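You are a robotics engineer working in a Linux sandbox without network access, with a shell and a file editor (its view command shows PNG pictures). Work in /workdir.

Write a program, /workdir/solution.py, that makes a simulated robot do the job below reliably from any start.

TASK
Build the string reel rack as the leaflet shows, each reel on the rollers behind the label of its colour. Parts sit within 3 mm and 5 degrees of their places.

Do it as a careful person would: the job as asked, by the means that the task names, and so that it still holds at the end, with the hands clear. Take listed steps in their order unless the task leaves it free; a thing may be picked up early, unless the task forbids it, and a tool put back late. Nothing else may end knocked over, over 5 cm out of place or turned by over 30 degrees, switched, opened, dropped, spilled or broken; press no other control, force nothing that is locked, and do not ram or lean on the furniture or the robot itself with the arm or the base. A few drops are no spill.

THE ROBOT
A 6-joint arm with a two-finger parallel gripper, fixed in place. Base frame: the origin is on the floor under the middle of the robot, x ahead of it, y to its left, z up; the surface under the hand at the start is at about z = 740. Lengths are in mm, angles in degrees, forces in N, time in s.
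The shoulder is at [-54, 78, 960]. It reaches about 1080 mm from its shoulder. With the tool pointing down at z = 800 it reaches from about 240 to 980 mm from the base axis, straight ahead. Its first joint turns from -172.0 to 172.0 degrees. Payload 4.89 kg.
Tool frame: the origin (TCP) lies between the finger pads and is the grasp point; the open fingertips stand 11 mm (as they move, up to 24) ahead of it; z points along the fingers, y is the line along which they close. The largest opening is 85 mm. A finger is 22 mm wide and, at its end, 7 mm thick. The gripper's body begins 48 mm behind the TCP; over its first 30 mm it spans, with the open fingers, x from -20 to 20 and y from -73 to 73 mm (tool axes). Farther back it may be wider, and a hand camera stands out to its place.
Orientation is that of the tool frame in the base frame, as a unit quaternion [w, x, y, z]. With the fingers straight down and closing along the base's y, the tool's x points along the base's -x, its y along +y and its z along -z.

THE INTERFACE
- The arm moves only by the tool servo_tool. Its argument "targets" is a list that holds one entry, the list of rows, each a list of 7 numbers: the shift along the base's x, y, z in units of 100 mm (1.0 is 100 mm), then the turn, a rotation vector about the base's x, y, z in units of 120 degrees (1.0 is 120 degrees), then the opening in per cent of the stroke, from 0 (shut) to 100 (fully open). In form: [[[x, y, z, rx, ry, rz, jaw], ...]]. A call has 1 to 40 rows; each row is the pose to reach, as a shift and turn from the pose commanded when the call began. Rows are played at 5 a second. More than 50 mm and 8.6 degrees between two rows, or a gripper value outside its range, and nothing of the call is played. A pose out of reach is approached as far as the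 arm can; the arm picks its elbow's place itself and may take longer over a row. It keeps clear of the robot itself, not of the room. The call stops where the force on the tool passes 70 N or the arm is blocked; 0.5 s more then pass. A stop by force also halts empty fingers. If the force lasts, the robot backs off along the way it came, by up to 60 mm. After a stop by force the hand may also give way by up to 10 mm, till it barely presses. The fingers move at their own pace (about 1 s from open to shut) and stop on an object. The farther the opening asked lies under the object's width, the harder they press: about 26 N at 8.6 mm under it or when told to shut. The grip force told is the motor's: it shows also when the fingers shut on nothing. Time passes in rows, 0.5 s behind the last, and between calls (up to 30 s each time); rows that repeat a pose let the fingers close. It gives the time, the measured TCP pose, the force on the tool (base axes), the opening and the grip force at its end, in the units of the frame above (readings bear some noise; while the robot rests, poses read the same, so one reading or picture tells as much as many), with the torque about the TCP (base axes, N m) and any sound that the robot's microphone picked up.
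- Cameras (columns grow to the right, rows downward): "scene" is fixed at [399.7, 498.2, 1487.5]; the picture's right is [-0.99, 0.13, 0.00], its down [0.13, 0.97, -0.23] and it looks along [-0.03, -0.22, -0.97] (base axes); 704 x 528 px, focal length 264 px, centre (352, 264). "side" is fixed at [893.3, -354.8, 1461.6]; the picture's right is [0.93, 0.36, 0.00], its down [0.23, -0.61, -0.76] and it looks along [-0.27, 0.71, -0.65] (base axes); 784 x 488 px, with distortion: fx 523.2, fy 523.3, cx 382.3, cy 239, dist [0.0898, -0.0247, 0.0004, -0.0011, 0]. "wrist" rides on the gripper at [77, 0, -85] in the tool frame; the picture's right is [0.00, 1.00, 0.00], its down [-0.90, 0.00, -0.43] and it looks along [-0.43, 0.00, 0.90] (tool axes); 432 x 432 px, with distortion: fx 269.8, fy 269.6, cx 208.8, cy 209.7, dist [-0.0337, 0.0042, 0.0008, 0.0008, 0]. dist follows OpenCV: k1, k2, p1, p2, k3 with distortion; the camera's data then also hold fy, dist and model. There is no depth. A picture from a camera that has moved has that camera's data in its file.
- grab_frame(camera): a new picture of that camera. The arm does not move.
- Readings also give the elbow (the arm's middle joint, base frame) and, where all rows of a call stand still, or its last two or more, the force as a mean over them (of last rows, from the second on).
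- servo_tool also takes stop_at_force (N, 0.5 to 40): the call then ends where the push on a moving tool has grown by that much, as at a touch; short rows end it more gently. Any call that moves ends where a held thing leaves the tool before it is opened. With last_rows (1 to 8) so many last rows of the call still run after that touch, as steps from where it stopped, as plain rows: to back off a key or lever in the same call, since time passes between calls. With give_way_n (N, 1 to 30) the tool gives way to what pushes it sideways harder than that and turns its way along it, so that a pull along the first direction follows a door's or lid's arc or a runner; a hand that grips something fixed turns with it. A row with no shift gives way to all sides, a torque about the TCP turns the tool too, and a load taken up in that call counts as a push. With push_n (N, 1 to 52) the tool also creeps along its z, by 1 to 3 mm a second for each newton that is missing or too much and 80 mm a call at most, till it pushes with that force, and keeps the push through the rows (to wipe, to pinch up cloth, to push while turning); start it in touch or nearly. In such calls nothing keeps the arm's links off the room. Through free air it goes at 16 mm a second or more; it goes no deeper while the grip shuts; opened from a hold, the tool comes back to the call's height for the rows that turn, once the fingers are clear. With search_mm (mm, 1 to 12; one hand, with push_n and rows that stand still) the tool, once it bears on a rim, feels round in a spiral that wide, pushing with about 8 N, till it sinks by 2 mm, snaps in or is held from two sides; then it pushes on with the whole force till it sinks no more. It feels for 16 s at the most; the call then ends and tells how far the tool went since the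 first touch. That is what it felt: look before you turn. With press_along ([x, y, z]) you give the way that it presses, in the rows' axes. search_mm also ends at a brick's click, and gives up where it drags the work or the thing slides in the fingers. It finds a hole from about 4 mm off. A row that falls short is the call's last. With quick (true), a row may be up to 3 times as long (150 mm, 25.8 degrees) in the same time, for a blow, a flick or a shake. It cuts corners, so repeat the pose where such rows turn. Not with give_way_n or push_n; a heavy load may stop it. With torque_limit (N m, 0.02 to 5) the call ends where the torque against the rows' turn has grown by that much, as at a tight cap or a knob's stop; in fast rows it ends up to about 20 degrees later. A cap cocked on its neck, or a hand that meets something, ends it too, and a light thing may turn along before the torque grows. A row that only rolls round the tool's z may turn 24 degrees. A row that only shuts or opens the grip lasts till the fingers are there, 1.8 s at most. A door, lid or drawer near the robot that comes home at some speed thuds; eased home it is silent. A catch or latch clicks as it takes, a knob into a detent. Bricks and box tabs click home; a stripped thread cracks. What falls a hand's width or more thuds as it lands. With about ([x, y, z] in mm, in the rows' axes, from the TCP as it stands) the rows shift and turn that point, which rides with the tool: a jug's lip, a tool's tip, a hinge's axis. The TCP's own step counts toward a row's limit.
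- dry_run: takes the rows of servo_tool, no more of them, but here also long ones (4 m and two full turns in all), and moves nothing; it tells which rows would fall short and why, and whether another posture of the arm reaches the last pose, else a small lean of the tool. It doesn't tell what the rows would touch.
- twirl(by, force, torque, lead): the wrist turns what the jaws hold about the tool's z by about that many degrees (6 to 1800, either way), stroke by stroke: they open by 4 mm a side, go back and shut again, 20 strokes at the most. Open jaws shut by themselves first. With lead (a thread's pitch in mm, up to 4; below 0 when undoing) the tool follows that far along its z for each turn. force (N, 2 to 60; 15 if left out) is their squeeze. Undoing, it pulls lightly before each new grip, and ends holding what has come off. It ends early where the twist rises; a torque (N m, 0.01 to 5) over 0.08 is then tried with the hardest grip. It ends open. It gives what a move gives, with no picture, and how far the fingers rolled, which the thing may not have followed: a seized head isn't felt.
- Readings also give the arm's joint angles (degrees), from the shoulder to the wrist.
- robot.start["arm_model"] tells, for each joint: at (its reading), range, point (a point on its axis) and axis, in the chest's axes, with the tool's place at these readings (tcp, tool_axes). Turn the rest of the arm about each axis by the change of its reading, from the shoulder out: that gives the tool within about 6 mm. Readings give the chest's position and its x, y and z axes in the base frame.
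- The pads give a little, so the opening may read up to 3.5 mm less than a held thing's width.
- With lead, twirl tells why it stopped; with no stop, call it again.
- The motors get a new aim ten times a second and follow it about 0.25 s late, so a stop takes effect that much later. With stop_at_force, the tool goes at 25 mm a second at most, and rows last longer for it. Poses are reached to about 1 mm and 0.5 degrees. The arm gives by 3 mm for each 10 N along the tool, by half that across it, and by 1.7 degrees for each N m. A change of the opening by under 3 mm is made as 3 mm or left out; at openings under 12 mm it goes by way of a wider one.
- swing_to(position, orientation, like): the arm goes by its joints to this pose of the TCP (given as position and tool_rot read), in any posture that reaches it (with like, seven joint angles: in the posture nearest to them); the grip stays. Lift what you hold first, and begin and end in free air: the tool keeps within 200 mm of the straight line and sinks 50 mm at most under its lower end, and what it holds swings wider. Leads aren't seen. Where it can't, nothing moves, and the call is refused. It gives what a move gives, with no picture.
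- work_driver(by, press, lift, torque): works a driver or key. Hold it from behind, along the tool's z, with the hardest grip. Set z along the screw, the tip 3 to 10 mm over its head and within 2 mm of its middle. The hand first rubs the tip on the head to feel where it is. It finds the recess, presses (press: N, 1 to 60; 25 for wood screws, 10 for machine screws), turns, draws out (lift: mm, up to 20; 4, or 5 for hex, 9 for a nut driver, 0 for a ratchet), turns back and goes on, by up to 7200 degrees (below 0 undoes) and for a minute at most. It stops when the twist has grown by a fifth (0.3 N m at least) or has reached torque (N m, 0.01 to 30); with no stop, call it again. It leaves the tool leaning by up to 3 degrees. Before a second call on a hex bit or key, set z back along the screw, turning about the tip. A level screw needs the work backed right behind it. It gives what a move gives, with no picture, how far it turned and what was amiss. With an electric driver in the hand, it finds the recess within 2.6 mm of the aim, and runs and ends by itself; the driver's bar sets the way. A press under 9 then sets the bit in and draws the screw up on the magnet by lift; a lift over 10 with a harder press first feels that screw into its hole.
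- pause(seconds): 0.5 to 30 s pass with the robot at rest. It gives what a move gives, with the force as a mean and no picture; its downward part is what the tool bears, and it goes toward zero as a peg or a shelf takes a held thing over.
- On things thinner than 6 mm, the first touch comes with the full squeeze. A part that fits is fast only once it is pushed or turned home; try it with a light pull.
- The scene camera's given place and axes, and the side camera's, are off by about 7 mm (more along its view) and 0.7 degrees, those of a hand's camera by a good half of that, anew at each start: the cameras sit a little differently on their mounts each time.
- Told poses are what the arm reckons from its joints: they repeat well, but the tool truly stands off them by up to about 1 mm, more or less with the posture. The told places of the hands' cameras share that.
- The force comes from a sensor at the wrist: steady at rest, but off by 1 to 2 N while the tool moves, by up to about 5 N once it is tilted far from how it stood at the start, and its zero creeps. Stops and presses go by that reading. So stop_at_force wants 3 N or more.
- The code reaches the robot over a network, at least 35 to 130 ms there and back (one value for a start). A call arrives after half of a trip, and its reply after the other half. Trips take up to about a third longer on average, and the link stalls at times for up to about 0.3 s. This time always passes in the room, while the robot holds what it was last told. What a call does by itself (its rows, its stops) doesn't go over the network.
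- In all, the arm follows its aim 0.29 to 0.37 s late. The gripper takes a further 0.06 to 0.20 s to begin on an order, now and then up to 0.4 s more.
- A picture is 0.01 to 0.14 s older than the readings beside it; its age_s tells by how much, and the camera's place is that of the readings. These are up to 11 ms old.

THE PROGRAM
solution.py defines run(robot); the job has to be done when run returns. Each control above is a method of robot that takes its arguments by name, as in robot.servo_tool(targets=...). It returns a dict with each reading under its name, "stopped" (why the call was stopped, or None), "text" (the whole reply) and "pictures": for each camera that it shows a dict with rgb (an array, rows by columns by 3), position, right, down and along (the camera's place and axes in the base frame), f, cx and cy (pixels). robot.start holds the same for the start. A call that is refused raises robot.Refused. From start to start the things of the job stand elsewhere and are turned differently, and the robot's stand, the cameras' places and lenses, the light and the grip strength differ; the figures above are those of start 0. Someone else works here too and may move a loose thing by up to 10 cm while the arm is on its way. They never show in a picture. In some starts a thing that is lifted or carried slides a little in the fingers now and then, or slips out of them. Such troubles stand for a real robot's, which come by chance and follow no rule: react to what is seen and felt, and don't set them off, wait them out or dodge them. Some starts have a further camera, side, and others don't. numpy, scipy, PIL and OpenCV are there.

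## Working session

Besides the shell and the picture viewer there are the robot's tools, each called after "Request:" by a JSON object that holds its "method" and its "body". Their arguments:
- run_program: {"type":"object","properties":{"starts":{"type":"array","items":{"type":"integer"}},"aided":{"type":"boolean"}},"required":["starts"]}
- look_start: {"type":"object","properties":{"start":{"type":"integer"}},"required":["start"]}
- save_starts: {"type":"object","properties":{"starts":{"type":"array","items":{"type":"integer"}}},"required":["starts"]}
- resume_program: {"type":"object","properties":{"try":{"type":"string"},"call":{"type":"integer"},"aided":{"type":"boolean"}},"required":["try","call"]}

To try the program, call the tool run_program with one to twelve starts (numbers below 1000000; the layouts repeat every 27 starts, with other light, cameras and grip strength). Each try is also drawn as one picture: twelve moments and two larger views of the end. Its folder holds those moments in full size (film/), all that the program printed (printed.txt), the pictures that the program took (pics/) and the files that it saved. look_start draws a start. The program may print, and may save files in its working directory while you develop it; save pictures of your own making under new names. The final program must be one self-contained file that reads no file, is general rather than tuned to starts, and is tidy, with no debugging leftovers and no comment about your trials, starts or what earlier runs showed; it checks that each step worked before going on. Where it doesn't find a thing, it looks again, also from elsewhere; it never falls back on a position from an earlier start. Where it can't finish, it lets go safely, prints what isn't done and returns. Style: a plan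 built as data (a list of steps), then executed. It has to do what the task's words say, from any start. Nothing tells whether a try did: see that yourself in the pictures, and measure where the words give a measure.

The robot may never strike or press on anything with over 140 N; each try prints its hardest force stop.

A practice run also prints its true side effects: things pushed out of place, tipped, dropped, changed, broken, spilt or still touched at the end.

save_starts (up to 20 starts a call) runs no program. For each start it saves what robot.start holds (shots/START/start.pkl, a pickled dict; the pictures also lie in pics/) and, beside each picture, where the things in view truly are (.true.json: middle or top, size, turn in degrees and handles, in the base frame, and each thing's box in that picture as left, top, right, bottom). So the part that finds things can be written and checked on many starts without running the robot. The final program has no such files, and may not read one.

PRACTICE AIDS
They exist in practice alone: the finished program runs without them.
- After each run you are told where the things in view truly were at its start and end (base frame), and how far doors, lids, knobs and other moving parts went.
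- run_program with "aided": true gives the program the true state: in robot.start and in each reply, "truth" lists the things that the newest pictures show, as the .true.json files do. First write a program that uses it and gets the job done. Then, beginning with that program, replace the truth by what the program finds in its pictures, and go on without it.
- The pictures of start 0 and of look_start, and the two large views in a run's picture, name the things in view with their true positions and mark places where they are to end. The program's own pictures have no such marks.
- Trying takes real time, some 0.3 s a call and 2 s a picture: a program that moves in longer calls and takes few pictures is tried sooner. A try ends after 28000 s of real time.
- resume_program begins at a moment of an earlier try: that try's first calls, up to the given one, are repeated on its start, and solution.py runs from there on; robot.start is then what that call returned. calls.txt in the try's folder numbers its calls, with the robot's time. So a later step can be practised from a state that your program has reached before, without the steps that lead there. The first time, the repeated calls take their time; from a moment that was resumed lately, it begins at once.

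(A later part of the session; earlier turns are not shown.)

```bash
cd /workdir; grep -v -e choice -e settle runs/008_start0/trace.txt | cut -c1-200
```

```text
[1] TEXT ['mean force: [-0.25, -0.09, 0.13]']
[2] view 0
[3] TEXT ['mean force: [-0.75, 0.61, -0.52]']
[4] view 1
[5] TEXT ['mean force: [-0.49, 0.67, -0.35]']
[6] view 2
[7] TEXT ['mean force: [-0.15, 0.83, 0.14]']
[8] view 3
[9] TEXT ['mean force: [-0.1, 0.27, 0.38]']
[10] view 4
[11] TEXT ['mean force: [0.54, -0.25, -0.2]']
[12] view 5
[13] TEXT ['mean force: [-0.71, 0.56, -0.53]']
[14] view 6
[15] TEXT ['mean force: [-0.07, -0.14, -0.17]']
[16] view 7
[16] calibrated 1.0 1406 [ 1.04  2.08 -4.07] [-0.05  0.34  0.01]
[16] == step divider [-81.   0.  18.]
[17] TEXT ['mean force: [0.32, 0.07, -0.51]']
[18] view 8
[18] fit part 0.97 150 [ 1.25  0.78 -0.76] [-0.07  0.03 -0.03]
[21] TEXT ['mean force: [-0.08, -0.1, 0.11]']
[21] gripped 16.1 [-0.3  0.   0.3]
[22] TEXT ['stopped in row 6: the held thing left the tool; the commanded pose is now the measured one']
[22]    true black divider [388.0, 745.0, 770.0] 127.0 0 in tool [-5.2 -3.3 95.5] w 0.0
[22] lifted 0.0 [ 0.1  0.  -0.4]
[22] PRINT SETBACK stopped in row 6: the held thing left the tool; the commanded pose is now the measured one
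[23] TEXT ['mean force: [-0.02, 0.1, -0.41]']
[23] == step divider [-81.   0.  18.]
[23] RESYNC divider [382.25 744.78 769.24] [388. 745. 770.]
[24] TEXT ['mean force: [-0.09, 0.01, -0.11]']
[25] view 9
[25] fit part 1.0 150 [ 0.92  0.78 -0.85] [-0.08  0.04  0.65]
[28] TEXT ['mean force: [0.04, 0.03, 0.17]']
[28] gripped 16.1 [-0.4  0.3  0.3]
[29]    true black divider [388.0, 745.0, 840.0] 128.0 0 in tool [ 1.2 -0.  25.9] w 16.1
[29] lifted 16.1 [-0.4 -0.1 -1.1]
[30] TEXT ['mean force: [0.44, 0.07, -1.39]']
[30]    true black divider [619.0, 409.0, 837.0] 132.0 0 in tool [ 1.9  0.6 25.3] w 16.1
[31] view 10
[31] fit held 0.87 109 [-0.01  0.02 -0.62] [ 0.18 -0.16 -0.08]
[31] fit rack 0.96 263 [-0.22  0.    0.38] [ 0.01 -0.01  0.02]
[32]    true black divider [620.0, 409.0, 813.0] 132.0 0 in tool [ 1.6 -0.2 25.3] w 16.1
[33]    true black divider [619.0, 410.0, 796.0] 132.0 0 in tool [ 1.7  0.7 24.9] w 16.1
[34] TEXT ["stopped in row 4: the force on the tool changed by as much as was asked; the commanded pose now lies on the row's line, as far along as the tool got"]
[34]    true black divider [620.0, 410.0, 791.0] 132.0 0 in tool [ 1.6  0.1 25.3] w 16.1
[34] inserted divider stopped in row 4: the force on the tool changed by as much as was asked; the commanded pose now lies on the row's line, as far along as the tool got height 10.0 [ 1.2  0.7 -0.3]
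[35] TEXT ['mean force: [0.67, 0.74, 3.59]', 'the tool went since the first touch: [-0.2, 0.2, -10.6]', 'stopped in row 2: it sank and bears again, or is held from two sides; the commanded pose is now
[35]    true black divider [620.0, 410.0, 780.0] 132.0 0 in tool [ 2.  -0.2 25.5] w 16.1
[35] searched stopped in row 2: it sank and bears again, or is held from two sides; the commanded pose is now the measured one [ 0.59  1.01 -0.77] [-0.3 -0.3  1.3]
[36] inserted2 None [ 0.69  1.01 -0.77] [-0.4 -0.1  2.5]
[37] TEXT ['mean force: [-0.12, -0.18, 0.63]']
[39] TEXT ['mean force: [-0.49, 0.33, -0.06]']
[40] view 11
[40] fit rack 0.97 513 [ 0.15 -0.03  0.01] [ 0.   -0.01  0.  ]
[40] == step divider [-27.   0.  18.]
[41] TEXT ['mean force: [0.36, 0.3, -0.1]']
[42] view 12
[42] fit part 0.87 150 [ 2.11  0.36 -0.66] [0.06 0.04 0.06]
[45] TEXT ['mean force: [0.21, -0.09, 0.35]']
[45] gripped 16.1 [ 0.1 -0.2  0.8]
[46]    true black divider [405.0, 645.0, 848.0] 76.0 0 in tool [ 2.7 -0.1 25.4] w 16.1
[46] lifted 16.1 [ 0.1  0.  -1.6]
[47] TEXT ['mean force: [0.32, 0.15, -1.21]']
[47]    true black divider [656.0, 369.0, 862.0] 132.0 0 in tool [ 2.   0.3 25. ] w 16.1
[48] view 13
[48] fit held 0.86 110 [ 0.45  0.2  -0.48] [ 0.27  0.17 -0.1 ]
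[48] fit rack 0.92 396 [-0.24  0.11 -0.16] [ 0.   -0.   -0.04]
[49]    true black divider [656.0, 370.0, 813.0] 132.0 0 in tool [ 2.8  0.7 25.4] w 16.1
[50]    true black divider [656.0, 369.0, 795.0] 132.0 0 in tool [ 3.   0.3 25.8] w 16.1
[52] TEXT ["stopped in row 4: the force on the tool changed by as much as was asked; the commanded pose now lies on the row's line, as far along as the tool got"]
[52]    true black divider [656.0, 370.0, 790.0] 132.0 0 in tool [ 2.8  0.4 26. ] w 16.1
[52] inserted divider stopped in row 4: the force on the tool changed by as much as was asked; the commanded pose now lies on the row's line, as far along as the tool got height 9.7 [ 1.   1.2 -1.6]
[53] TEXT ['mean force: [0.99, -0.01, 6.16]', 'the tool went since the first touch: [0.5, -2.3, -0.1]']
[53]    true reel rack base [668.0, 340.0, 763.0] -47.0 0 in tool [ 13.9 -26.8  42.8] w 16.4
[53]    true black divider [657.0, 368.0, 780.0] 133.0 1 in tool [ 2.5  0.7 25.3] w 16.4
[53]    true black divider [621.0, 407.0, 780.0] 133.0 0 in tool [ 1.7 53.8 24.3] w 16.4
[53] searched None [ 1.32 -1.39 -0.98] [ 4.3 -7.7  8.4]
[54] inserted2 None [ 1.32 -1.19 -0.98] [ 3.5 -8.4 10.1]
[55] TEXT ['mean force: [0.5, -0.07, 0.22]']
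[57] TEXT ['mean force: [-0.62, 0.25, -0.12]']
[58] view 14
[58] fit rack 0.93 547 [ 3.35 -1.33  0.02] [-0.   -0.    0.53]
[58] == step divider [27.  0. 18.]
[59] TEXT ['mean force: [0.28, 0.12, -0.12]']
[60] view 15
[60] fit part 0.97 150 [ 0.36  1.16 -0.43] [-0.04 -0.03 -0.34]
[63] TEXT ['mean force: [-0.1, -0.13, 0.22]']
[63] gripped 16.1 [0.1 0.1 0.3]
[64] TEXT ['stopped in row 6: the held thing left the tool; the commanded pose is now the measured one']
[64]    true black divider [597.0, 673.0, 770.0] 23.0 0 in tool [-2.5 -2.  91.7] w 0.0
[64] lifted 0.0 [-0.2 -0.2 -0.4]
[64] PRINT SETBACK stopped in row 6: the held thing left the tool; the commanded pose is now the measured one
[65] TEXT ['mean force: [0.08, -0.19, -0.49]']
[65] == step divider [27.  0. 18.]
[65] RESYNC divider [600.36 667.16 769.57] [597. 673. 770.]
[66] TEXT ['mean force: [0.19, -0.23, -0.16]']
[67] view 16
[67] fit part 1.0 150 [-0.36  0.83 -0.71] [-0.03 -0.1  -0.05]
[70] TEXT ['mean force: [0.31, -0.03, 0.32]']
[70] gripped 16.1 [ 0.5 -0.6  0.1]
[71]    true black divider [597.0, 673.0, 839.0] 23.0 0 in tool [ 0.8 -0.  26.4] w 16.1
[71] lifted 16.1 [ 0.4 -0.3 -1.4]
[72] TEXT ['mean force: [0.66, -0.26, -1.16]']
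[72]    true black divider [694.0, 327.0, 861.0] -47.0 0 in tool [ 0.9 -0.  25.9] w 16.1
[73] view 17
[73] fit held 0.81 111 [-1.03  0.26 -0.21] [ 0.01 -0.07 -0.18]
[73] fit rack 0.93 430 [ 0.01  0.44 -0.08] [-0.01  0.01  0.07]
[74]    true black divider [694.0, 326.0, 813.0] -47.0 0 in tool [ 1.3 -0.2 25.7] w 16.1
[75]    true black divider [694.0, 327.0, 796.0] -47.0 0 in tool [ 1.1  0.6 25.5] w 16.1
[77] TEXT ["stopped in row 6: the force on the tool changed by as much as was asked; the commanded pose now lies on the row's line, as far along as the tool got"]
[77]    true black divider [694.0, 327.0, 786.0] -47.0 0 in tool [ 1.4  0.2 25.9] w 16.1
[77] inserted divider stopped in row 6: the force on the tool changed by as much as was asked; the commanded pose now lies on the row's line, as far along as the tool got height 5.4 [ 0.4  0.  -1.3]
[78] TEXT ['mean force: [0.09, 1.31, 6.53]', 'the tool went since the first touch: [-0.2, 0.5, 0.2]', 'stopped in row 2: it sank and bears again, or is held from two sides; the commanded pose is now t
[78]    true black divider [694.0, 327.0, 780.0] -48.0 0 in tool [ 1.7  0.5 26.1] w 16.1
[78] searched stopped in row 2: it sank and bears again, or is held from two sides; the commanded pose is now the measured one [ 0.62  0.76 -0.42] [ 0.3  0.2 -0.3]
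[79] TEXT ["stopped in row 1: the force on the tool changed by as much as was asked; the commanded pose now lies on the row's line, as far along as the tool got"]
[79] inserted2 stopped in row 1: the force on the tool changed by as much as was asked; the commanded pose now lies on the row's line, as far along as the tool got [ 0.82  0.66 -0.42] [ 0.1 -0.2  0.3]
[80] TEXT ['mean force: [0.24, -0.2, 0.06]']
[82] TEXT ['mean force: [-0.42, 0.32, -0.27]']
[83] view 18
[83] fit rack 0.92 591 [ 0.42 -1.11  0.15] [-0.   -0.   -0.16]
[83] == step divider [81.  0. 18.]
[84] TEXT ['mean force: [0.55, 0.09, -0.32]']
[85] view 19
[85] fit part 0.99 150 [-0.07  0.92 -0.71] [-0.   -0.1   0.43]
[88] TEXT ['mean force: [0.21, -0.25, 0.37]']
[88] gripped 16.1 [ 0.1 -0.6  0.4]
[89]    true black divider [502.0, 655.0, 848.0] 36.0 0 in tool [ 1.   0.4 25.4] w 16.1
[89] lifted 16.1 [-0.3 -0.1 -0.8]
[90] TEXT ['mean force: [0.63, -0.17, -1.26]']
[90]    true black divider [730.0, 287.0, 854.0] -47.0 0 in tool [ 1.1  0.3 32.3] w 16.1
[91] view 20
[91] fit held 0.72 109 [-0.45  0.09  2.19] [ 0.   -0.49 -0.04]
[91] fit rack 0.93 327 [-0.03  0.55 -0.22] [-0.   -0.    0.05]
[92]    true black divider [730.0, 287.0, 808.0] -47.0 0 in tool [ 0.9  0.6 32.1] w 16.1
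[93]    true black divider [730.0, 287.0, 791.0] -47.0 0 in tool [ 1.3  1.  32.1] w 16.1
[94] TEXT ["stopped in row 7: the force on the tool changed by as much as was asked; the commanded pose now lies on the row's line, as far along as the tool got"]
[94]    true black divider [731.0, 287.0, 780.0] -47.0 0 in tool [ 1.5  0.1 32. ] w 16.1
[94] inserted divider stopped in row 7: the force on the tool changed by as much as was asked; the commanded pose now lies on the row's line, as far along as the tool got height 3.1 [ 0.  -0.4  0.3]
[95] TEXT ['mean force: [0.07, 0.21, 6.82]', 'the tool went since the first touch: [0.3, 0.7, 0.1]', 'stopped in row 2: it sank and bears again, or is held from two sides; the commanded pose is now th
[95] searched stopped in row 2: it sank and bears again, or is held from two sides; the commanded pose is now the measured one [0.57 1.33 3.21] [ 0.6 -0.6  0. ]
[96] TEXT ["stopped in row 3: the force on the tool changed by as much as was asked; the commanded pose now lies on the row's line, as far along as the tool got"]
[96] inserted2 stopped in row 3: the force on the tool changed by as much as was asked; the commanded pose now lies on the row's line, as far along as the tool got [0.67 1.33 3.11] [ 0.5 -0.4  0.4]
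[97] TEXT ['mean force: [0.07, -0.42, 0.13]']
[99] TEXT ['mean force: [-0.76, 0.21, 0.03]']
[100] view 21
[100] fit rack 0.94 630 [ 0.13 -0.43  0.17] [-0.01 -0.01 -0.02]
[100] == step roller [  0. -35.  38.]
[101] TEXT ['mean force: [0.27, 0.19, -0.35]']
[102] view 22
[102] fit part 0.86 159 [1.37 0.04 0.54] [-0.06 -0.06  0.18]
[105] TEXT ['mean force: [-0.92, -0.9, 0.49]']
[105] gripped 11.9 [-1.5 -1.1  0.5]
[106]    true steel roller [340.0, 453.0, 798.0] -135.0 90 in tool [-3.1  0.1 17.4] w 11.9
[106] lifted 11.9 [ 0.  -0.6 -1.9]
[107] TEXT ['mean force: [0.48, 0.07, -1.72]']
[107]    true steel roller [651.0, 322.0, 840.0] -137.0 90 in tool [-3.4 -0.1 17.8] w 11.9
[108] view 23
[108] fit held 0.77 121 [-0.46  0.72 -0.21] [-0.03 -0.41 -0.17]
[108] fit rack 0.89 289 [-0.46  0.21  0.37] [-0.   -0.   -0.15]
[110]    true steel roller [649.0, 323.0, 822.0] -137.0 89 in tool [-2.6 -0.7 17.9] w 11.9
[111] TEXT ["stopped in row 10: the force on the tool changed by as much as was asked; the commanded pose now lies on the row's line, as far along as the tool got"]
[111]    true steel roller [650.0, 323.0, 800.0] -137.0 90 in tool [-3.1 -0.5 17.9] w 11.9
[111] inserted roller stopped in row 10: the force on the tool changed by as much as was asked; the commanded pose now lies on the row's line, as far along as the tool got height 0.4 [0.2 0.1 0. ]
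[112] TEXT ['mean force: [-0.01, -0.17, -0.02]']
[114] TEXT ['mean force: [-0.53, -0.01, -0.3]']
[115] view 24
[115] fit rack 0.89 648 [ 0.31 -0.31 -0.1 ] [-0.01 -0.01  0.09]
[115] == step roller [ 0. 35. 38.]
[116] TEXT ['mean force: [0.43, 0.19, -0.33]']
[117] view 25
[117] fit part 0.89 159 [1.18 0.86 0.68] [-0.06 -0.06  0.13]
[120] TEXT ['mean force: [-0.02, -0.2, 0.03]']
[120] gripped 11.9 [-0.1  0.1  0. ]
[121]    true steel roller [378.0, 491.0, 797.0] -135.0 90 in tool [-3.  -0.5 18.5] w 11.9
[121] lifted 11.9 [ 0.2 -0.1 -1.6]
[122] TEXT ['mean force: [0.4, -0.07, -2.14]']
[122]    true steel roller [701.0, 370.0, 837.0] -137.0 89 in tool [-3.1 -0.8 20.5] w 11.9
[123] view 26
[123] fit held 0.81 121 [-0.93  0.41  2.22] [-0.02  0.67 -0.2 ]
[123] fit rack 0.81 290 [ 0.26  0.54 -0.12] [-0.   -0.01 -0.09]
[124]    true steel roller [701.0, 371.0, 839.0] -137.0 90 in tool [-2.7 -0.5 20.6] w 11.9
[125]    true steel roller [701.0, 371.0, 822.0] -137.0 90 in tool [-2.6 -0.5 20.2] w 11.9
[126] TEXT ["stopped in row 11: the force on the tool changed by as much as was asked; the commanded pose now lies on the row's line, as far along as the tool got"]
[126]    true steel roller [701.0, 371.0, 800.0] -137.0 90 in tool [-3.1 -0.5 20.4] w 11.9
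[126] inserted roller stopped in row 11: the force on the tool changed by as much as was asked; the commanded pose now lies on the row's line, as far along as the tool got height 0.7 [ 0.4 -0.2 -0.2]
[127] TEXT ['mean force: [0.36, -0.16, 0.13]']
[129] TEXT ['mean force: [-0.27, 0.36, -0.35]']
[130] view 27
[130] fit rack 0.87 669 [-0.25 -0.41 -0.02] [-0.01 -0.01  0.14]
[130] == step teal reel [-54.     0.    93.96]
[131] TEXT ['mean force: [0.28, -0.23, -0.4]']
[132] view 28
[132] Traceback (most recent call last):
  File "solution.py", line 998, in run
    _run(r)
    ~~~~^^^
  File "solution.py", line 915, in run
    builder.pick(kind)
    ~~~~~~~~~~~~^^^^^^
  File "solution.py", line 819, in pick
    if resync(self, part):
       ~~~~~~^^^^^^^^^^^^
  File "solution.py", line 962, in resync
    same = [t for t in truth_things(b.robot) if t.kind is thing.kind]
                       ~~~~~~~~~~~~^^^^^^^^^
  File "solution.py", line 959, in truth_things
    return [x for x in map(truth_thing, robot.truth) if x]
                       ~~~^^^^^^^^^^^^^^^^^^^^^^^^^^
  File "solution.py", line 948, in truth_thing
    n, c, yaw = t["name"], np.array(t["centre"]), t["yaw"]
                                                  ~^^^^^^^
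KeyError: 'yaw'
```

```bash
cd /workdir && ls -la . src dev runs && cat build.sh && wc -l src/* dev/*.py && cat src/10_geometry.py src/20_kit.py
```

```text
.:
total 84
drwxr-xr-x  8 agent agent  4096 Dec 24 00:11 .
drwxr-xr-x 22 root  root   4096 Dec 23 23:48 ..
-rwxr-xr-x  1 agent agent   155 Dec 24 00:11 build.sh
drwxr-xr-x  2 agent agent  4096 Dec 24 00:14 dev
drwxr-xr-x  2 agent agent  4096 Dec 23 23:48 pics
drwxr-xr-x  8 agent agent  4096 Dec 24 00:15 runs
drwxr-xr-x 29 agent agent  4096 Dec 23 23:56 shots
-rw-r--r--  1 agent agent 46236 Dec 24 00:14 solution.py
drwxr-xr-x  2 agent agent  4096 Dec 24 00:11 src
drwxr-xr-x  3 agent agent  4096 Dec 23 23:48 start0

dev:
total 15884
drwxr-xr-x 2 agent agent    4096 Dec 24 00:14 .
drwxr-xr-x 8 agent agent    4096 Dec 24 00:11 ..
-rw-r--r-- 1 agent agent 1394972 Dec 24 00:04 a.png
-rw-r--r-- 1 agent agent 1238266 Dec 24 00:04 b.png
-rw-r--r-- 1 agent agent    1026 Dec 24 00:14 fake.py
-rw-r--r-- 1 agent agent    2636 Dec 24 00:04 geo.py
-rw-r--r-- 1 agent agent    2278 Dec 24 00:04 geo_base.py
-rw-r--r-- 1 agent agent    4439 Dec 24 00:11 hooks.py
-rw-r--r-- 1 agent agent    1722 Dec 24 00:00 lib0.py
-rw-r--r-- 1 agent agent 4528232 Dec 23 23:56 m0.png
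-rw-r--r-- 1 agent agent 4284558 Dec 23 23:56 m1.png
-rw-r--r-- 1 agent agent 4650492 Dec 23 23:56 m2.png
-rw-r--r-- 1 agent agent     831 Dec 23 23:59 mont.py
-rw-r--r-- 1 agent agent     488 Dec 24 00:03 proj.py
-rw-r--r-- 1 agent agent    1247 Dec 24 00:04 rect.py
-rw-r--r-- 1 agent agent   46236 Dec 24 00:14 sol.py
-rw-r--r-- 1 agent agent     642 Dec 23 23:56 tab.py
-rw-r--r-- 1 agent agent   46477 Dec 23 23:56 tab.txt
-rw-r--r-- 1 agent agent     876 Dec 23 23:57 tab2.py
-rw-r--r-- 1 agent agent     288 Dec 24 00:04 x0.npy

runs:
total 32
drwxr-xr-x 8 agent agent 4096 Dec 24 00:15 .
drwxr-xr-x 8 agent agent 4096 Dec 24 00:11 ..
drwxr-xr-x 3 agent agent 4096 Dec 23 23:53 002_start1
drwxr-xr-x 4 agent agent 4096 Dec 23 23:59 004_start0
drwxr-xr-x 4 agent agent 4096 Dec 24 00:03 005_start0
drwxr-xr-x 4 agent agent 4096 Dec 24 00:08 006_start0
drwxr-xr-x 4 agent agent 4096 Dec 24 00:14 007_start0
drwxr-xr-x 4 agent agent 4096 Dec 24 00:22 008_start0

src:
total 60
drwxr-xr-x 2 agent agent  4096 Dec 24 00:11 .
drwxr-xr-x 8 agent agent  4096 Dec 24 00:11 ..
-rw-r--r-- 1 agent agent  8597 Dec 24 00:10 10_geometry.py
-rw-r--r-- 1 agent agent  5951 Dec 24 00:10 20_kit.py
-rw-r--r-- 1 agent agent  7902 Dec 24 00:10 30_vision.py
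-rw-r--r-- 1 agent agent  6028 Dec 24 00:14 50_arm.py
-rw-r--r-- 1 agent agent  3122 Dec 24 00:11 60_grips.py
-rw-r--r-- 1 agent agent 10197 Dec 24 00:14 70_build.py
#!/bin/bash
cd /workdir; cat src/*.py dev/hooks.py > solution.py; cp solution.py dev/sol.py; python3 -c "import sys; sys.path.insert(0,'dev'); import sol"
   210 src/10_geometry.py
   144 src/20_kit.py
   157 src/30_vision.py
   122 src/50_arm.py
    65 src/60_grips.py
   224 src/70_build.py
    21 dev/fake.py
    44 dev/geo.py
    37 dev/geo_base.py
    85 dev/hooks.py
    27 dev/lib0.py
    14 dev/mont.py
     6 dev/proj.py
    17 dev/rect.py
  1007 dev/sol.py
    11 dev/tab.py
    17 dev/tab2.py
  2208 total
"""Builds the string reel rack: dividers, rollers, reels, uprights, top bar.

Things are found with the wrist camera, first by colour and then by laying the edges of their
models on the pictures. Lengths are in mm, angles in degrees, poses are 4 x 4 matrices.
"""
import functools
import itertools
from dataclasses import dataclass, field

import cv2
import numpy as np
from numpy.linalg import inv, norm
from scipy.spatial.transform import Rotation

TABLE = 740.0
FULL_OPENING = 85.0
X, Y, Z = np.eye(3)


class Setback(Exception):
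    """A step went wrong and may be tried again."""


# ---------------------------------------------------------------- poses

def pose_of(position=(0, 0, 0), axes=np.eye(3)):
    pose = np.eye(4)
    pose[:3, :3], pose[:3, 3] = axes, position
    return pose


def shift(x=0.0, y=0.0, z=0.0):
    return pose_of((x, y, z))


def turn(vector):
    return pose_of(axes=cv2.Rodrigues(np.radians(np.asarray(vector, float)))[0])


def turn_vector(pose):
    return Rotation.from_matrix(pose[:3, :3]).as_rotvec(degrees=True)


def twist(six):
    return shift(*six[:3]) @ turn(six[3:])


def spot(pose):
    return pose[:3, 3]


def carry(pose, points):
    return np.asarray(points) @ pose[:3, :3].T + pose[:3, 3]


def unit(vectors):
    return vectors / np.maximum(norm(vectors, axis=-1, keepdims=True), 1e-9)


def bearing(vector):
    return np.degrees(np.arctan2(vector[1], vector[0]))


def wrap(angle):
    return (angle + 180) % 360 - 180


def angle_between(a, b):
    return np.degrees(np.arccos(np.clip(unit(a) @ unit(b), -1, 1)))


def aligning(a, b):
    """The shortest turn that takes direction a to direction b."""
    return turn(unit(np.cross(a, b)) * angle_between(a, b))


# ---------------------------------------------------------------- shapes

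class Solid:
    """A box, or with round_about the cylinder inside that box along this axis."""

    def __init__(self, low, high, round_about=None, pose=np.eye(4)):
        low, high = np.array(low, float), np.array(high, float)
        self.pose = pose @ pose_of((low + high) / 2)
        self.inverse = inv(self.pose)
        self.half = abs(high - low) / 2
        self.axis = round_about
        self.across = [] if round_about is None else [i for i in range(3) if i != round_about]
        self.flat = [i for i in range(3) if i not in self.across]
        self.radius = self.half[self.across[0]] if self.across else 0.0

    def distance(self, points):
        local = carry(self.inverse, points)
        beyond = abs(local[:, self.flat]) - self.half[self.flat]
        if self.across:
            beyond = np.column_stack([beyond, norm(local[:, self.across], axis=1) - self.radius])
        return norm(np.maximum(beyond, 0), axis=1) + np.minimum(beyond.max(axis=1), 0)

    def hides(self, points, eye, grow):
        """Which of the points lie behind the solid, grown on all sides, as seen from the eye."""
        start = carry(self.inverse, points)
        way = carry(self.inverse, eye) - start + 1e-9
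        half = self.half[self.flat] + grow
        walls = np.stack([(side * half - start[:, self.flat]) / way[:, self.flat] for side in (-1, 1)])
        enter, leave = walls.min(axis=0).max(axis=1), walls.max(axis=0).min(axis=1)
        if self.across:
            start, way = start[:, self.across], way[:, self.across]
            a, b = (way * way).sum(axis=1), (start * way).sum(axis=1)
            root = np.sqrt(np.maximum(b * b - a * ((start * start).sum(axis=1) - (self.radius + grow) ** 2), 0))
            enter, leave = np.maximum(enter, (-b - root) / a), np.minimum(leave, (-b + root) / a)
        return np.maximum(enter, 0) < np.minimum(leave, 1)

    def skin(self, spacing):
        """Points all over the surface."""
        ticks = [np.linspace(-1, 1, 1 + int(np.ceil(2 * half / spacing))) for half in self.half]
        for i in self.across:
            ticks[i] = np.linspace(-1, 1, max(5, len(ticks[i])))
        grid = np.stack(np.meshgrid(*ticks), axis=-1).reshape(-1, 3)
        grid = grid[abs(grid).max(axis=1) == 1]
        if self.across:
            section = grid[:, self.across]
            grid[:, self.across] = unit(section) * abs(section).max(axis=1, keepdims=True)
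        return carry(self.pose, grid * self.half)


OUTLINE, MARK, RECESS = 0, 1, 2


class Shape:
    """Solids that take up room, and samples of the edges that show in pictures.

    An edge sample holds its point, its tangent, the normals of its two faces and its sort.
    """

    def __init__(self, *solids):
        self.solids = list(solids)
        self.limbed = []
        self.edges = np.zeros((0, 13))
        self.skin = np.vstack([solid.skin(7) for solid in solids])
        self.centre = (self.skin.min(axis=0) + self.skin.max(axis=0)) / 2
        self.radius = norm(self.skin - self.centre, axis=1).max()

    def _add(self, points, tangents, first, second, sort):
        columns = [np.broadcast_to(column, points.shape) for column in (points, tangents, first, second)]
        self.edges = np.vstack([self.edges, np.column_stack(columns + [np.full(len(points), sort)])])

    def line(self, a, b, first, second, sort=OUTLINE):
        length = norm(b - a)
        steps = np.linspace(1.5, length - 1.5, int(1.6 * length ** 0.6))
        self._add(a + steps[:, None] * unit(b - a), unit(b - a), first, second, sort)

    def loop(self, corners, normal, sort=OUTLINE):
        """The rim of a face whose corners run counter-clockwise about its normal."""
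        corners = np.array(corners, float)
        for a, b in zip(corners, np.roll(corners, -1, axis=0)):
            if norm(b - a) > 5:
                self.line(a, b, normal, unit(np.cross(b - a, normal)), sort)

    def prism(self, corners, normal, depth):
        """All edges of the body that reaches from a face to this depth behind it."""
        corners = np.array(corners, float)
        self.loop(corners, normal)
        self.loop(corners[::-1] - depth * normal, -normal)
        sides = unit(np.cross(np.roll(corners, -1, axis=0) - corners, normal))
        for corner, before, after in zip(corners, np.roll(sides, 1, axis=0), sides):
            if np.cross(before, after) @ normal > 0:
                self.line(corner, corner - depth * normal, before, after)

    def circle(self, centre, normal, radius, sort=OUTLINE):
        angles = np.linspace(0, 2 * np.pi, int(10 * radius ** 0.5), endpoint=False)[:, None]
        spokes = np.cos(angles) * np.roll(normal, 1) + np.sin(angles) * np.roll(normal, 2)
        self._add(centre + radius * spokes, np.cross(normal, spokes), normal, spokes, sort)

    def cylinders(self, *solids):
        for solid in solids:
            self.limbed.append(solid)
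            for normal in (solid.pose[:3, solid.axis], -solid.pose[:3, solid.axis]):
                self.circle(spot(solid.pose) + normal * solid.half[solid.axis], normal, solid.radius)

    def distance(self, points):
        return np.min([solid.distance(points) for solid in self.solids], axis=0)

    def hides(self, points, eye, grow):
        return np.any([solid.hides(points, eye, grow) for solid in self.solids], axis=0)

    def contour(self, eye):
        """Points, tangents, outward directions and sorts of the edges seen from the eye."""
        points, tangents, first, second, sorts = np.split(self.edges, [3, 6, 9, 12], axis=1)
        front = [((eye - points) * normal).sum(axis=1) > 0 for normal in (first, second)]
        shown = np.where(sorts[:, 0] == OUTLINE, front[0] != front[1], front[0])
        rows = [np.hstack([points, tangents, first + second, sorts])[shown]]
        rows[0][:, 6:9] -= (first * (sorts != OUTLINE))[shown]
        for solid in self.limbed:
            axis, half = solid.pose[:3, solid.axis], solid.half[solid.axis]
            toward = np.cross(axis, np.cross(eye - spot(solid.pose), axis))
            share = solid.radius / max(norm(toward), solid.radius)
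            steps = np.linspace(1.2 - half, half - 1.2, int(1.6 * (2 * half) ** 0.6))
            for side in (-1, 1) if share < 1 else ():
                out = share * unit(toward) + side * np.sqrt(1 - share ** 2) * np.cross(axis, unit(toward))
                limb = spot(solid.pose) + solid.radius * out + steps[:, None] * axis
                rows.append(np.hstack([limb, np.tile([*axis, *out, OUTLINE], (len(limb), 1))]))
        rows = np.vstack(rows)
        rows = rows[~self.hides(rows[:, :3], eye, -0.15)]
        return rows[:, :3], rows[:, 3:6], rows[:, 6:9], rows[:, 9]


def rectangle(x0, x1, y0, y1, z):
    return [(x0, y0, z), (x1, y0, z), (x1, y1, z), (x0, y1, z)]


# ---------------------------------------------------------------- the kit
# Every part is gripped across its y. The base's origin is on its top, midway between its pins.

BASE_HEIGHT, SLOT_DEPTH, PIN_HEIGHT = 22.0, 12.0, 24.0
SLOTS, BAYS, PINS, NOTCHES = (-81, -27, 27, 81), (-54, 0, 54), (-116, 116), (-35, 35)
LABEL_Y = -84.0
DIVIDER_TOP = 60 - SLOT_DEPTH
ROLLER_LEVEL = DIVIDER_TOP - 10
REEL_LEVEL = ROLLER_LEVEL + np.sqrt(66 ** 2 - 35 ** 2)
SHOULDER, TENON_TOP = 170.0, 186.0


def base_shape():
    pins = [Solid((x - 4, -4, 0), (x + 4, 4, PIN_HEIGHT), 2) for x in PINS]
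    eyelets = [Solid((x - 6, -73, 0), (x + 6, -70, 22)) for x in BAYS]
    shape = Shape(Solid((-135, -92, -BASE_HEIGHT), (135, 70, 0)), *pins, *eyelets)
    shape.loop(rectangle(-135, 135, -91.9, 70.1, 0), Z)
    for x in SLOTS:
        shape.loop(rectangle(x - 8.7, x + 8.7, -55.6, 55.6, 0)[::-1], Z, RECESS)
    for x in PINS:
        shape.circle(np.array([x, 0, PIN_HEIGHT]), Z, 3.3, MARK)
    return shape


def divider_shape():
    teeth = [Solid((a, -8, 0), (b, 8, 30)) for a, b in ((-55, -41.6), (-28.4, 28.4), (41.6, 55))]
    shape = Shape(Solid((-55, -8, -30), (55, 8, 14)), *teeth)
    half = [(55, -30), (55, 30), (44, 30), (41.6, 27), (41.6, 14), (28.4, 14), (28.4, 27), (26, 30)]
    profile = half + [(-x, z) for x, z in half[::-1]]
    shape.prism([(x, -8, z) for x, z in profile], -Y, 16)
    return shape


def roller_shape():
    caps = [Solid((side * 90.5, -10, -10), (side * 96.5, 10, 10), 0) for side in (-1, 1)]
    shape = Shape(Solid((-90.5, -6, -6), (90.5, 6, 6), 0), *caps)
    shape.cylinders(*shape.solids)
    return shape


def reel_shape():
    flanges = [Solid((-60, side * 12, -60), (60, side * 15, 60), 1) for side in (-1, 1)]
    shape = Shape(Solid((-55, -12, -55), (55, 12, 55), 1), *flanges)
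    shape.cylinders(*flanges)
    return shape


def upright_shape():
    shape = Shape(Solid((-10, -10, 0), (10, 10, SHOULDER), 2), Solid((-5, -5, SHOULDER), (5, 5, TENON_TOP - 1), 2))
    shape.cylinders(*shape.solids)
    return shape


def bar_shape():
    shape = Shape(Solid((-130, -12, -7), (130, 12, 7)))
    shape.prism(rectangle(-130, 130, -12, 12, 7), Z, 14)
    for x, side in itertools.product(PINS, (-1, 1)):
        shape.circle(np.array([x, 0, 7 * side]), side * Z, 5.7, MARK)
    return shape


def leaflet_shape():
    lean = shift(y=-90) @ turn(60 * X)
    shape = Shape(Solid((-210, 0, -3), (210, 303, 0), pose=lean))
    shape.loop(carry(lean, rectangle(-210, 210, 0, 303, 0)), lean[:3, 2])
    return shape


def fingertip(opening):
    """How far the fingertips stand ahead of the TCP."""
    return np.sqrt(57.5 ** 2 - (opening / 2 - 5.7) ** 2) - 33


def link(a, b, width, thickness):
    """A bar of the gripper's linkage between two points (y, z) of the tool frame."""
    way = np.subtract(b, a)
    return Solid((-width / 2, -thickness / 2, -thickness / 2), (width / 2, norm(way) + thickness / 2, thickness / 2),
                 pose=shift(0, *a) @ turn(bearing(way) * X))


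@functools.lru_cache(maxsize=None)
def hand_shape(opening):
    """The gripper and its camera in the tool frame."""
    inner, tip = opening / 2, fingertip(opening)
    crank = np.radians(32.6) - np.arcsin((inner - 5.7) / 57.5)
    knuckle = np.array([30.6 + 31.8 * np.cos(crank), -83.5 + 31.8 * np.sin(crank)])
    solids = [Solid((-20, -38, -90), (20, 38, -62)), Solid((-38, -38, -240), (38, 38, -80), 2),
              Solid((-57, -18, -130), (-37, 18, -85)), Solid((37, -8, -135), (70, 8, -108)),
              Solid((64, -22, -125), (102, 22, -80))]
    for side in (-1, 1):
        mirror = np.array([side, 1])
        joint, heel = mirror * (inner + 7.5, tip - 44.5), mirror * (inner + 25.5, tip - 51)
        solids += [Solid((-11, side * inner, tip - 38), (11, side * (inner + 7.5), tip)),
                   Solid((-8, side * inner, tip - 38), (8, side * (inner + 14), tip - 12)),
                   link(joint, heel, 27, 13), link(mirror * (13.2, -77.5), joint, 39, 12),
                   link(mirror * knuckle, heel, 27, 13), link(mirror * (30.6, -83.5), mirror * knuckle, 27, 13)]
    return Shape(*solids)


@dataclass(eq=False)
class Kind:
    """A sort of thing: its model, the turns that leave it the same, and how it is handled."""
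    name: str
    shape: Shape
    colour: str
    spin_axis: int = None       # the axis that it is round about
    flips: tuple = ()           # axes about which half a turn changes nothing
    width: float = 0.0          # across the grip
    lift: float = 0.0           # straight up, till it is free of where it was kept
    engage: float = 0.0         # how far above its seat it meets the rack

    def likenesses(self, step=15):
        flips = [np.eye(4)] + [turn(180 * axis) for axis in self.flips]
        if self.spin_axis is None:
            return flips
        return [turn(angle * np.eye(3)[self.spin_axis]) @ flip for angle in range(0, 360, step) for flip in flips]


BASE = Kind("base", base_shape(), "brown")
LEAFLET = Kind("leaflet", leaflet_shape(), "white")
DIVIDER = Kind("divider", divider_shape(), "black", None, (Z,), 16, 70, SLOT_DEPTH)
ROLLER = Kind("roller", roller_shape(), "steel", 0, (Z,), 12, 40, 20)
UPRIGHT = Kind("upright", upright_shape(), "yellow", 2, (), 20, 70, PIN_HEIGHT)
BAR = Kind("top bar", bar_shape(), "brown", None, (X, Y, Z), 24, 40, TENON_TOP - SHOULDER)
REELS = {colour: Kind(f"{colour} reel", reel_shape(), colour, 1, (Z,), 30, 75, 14)
         for colour in ("teal", "orange", "purple")}
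KIT = {BASE: 1, LEAFLET: 1, **{reel: 1 for reel in REELS.values()}, UPRIGHT: 2, BAR: 1, DIVIDER: 4, ROLLER: 2}


@dataclass(eq=False)
class Thing:
    kind: Kind
    pose: np.ndarray
    seat: np.ndarray = None     # its pose on the base, once it is built in

    @property
    def centre(self):
        return carry(self.pose, self.kind.shape.centre)

    @property
    def skin(self):
        return carry(self.pose, self.kind.shape.skin)
```

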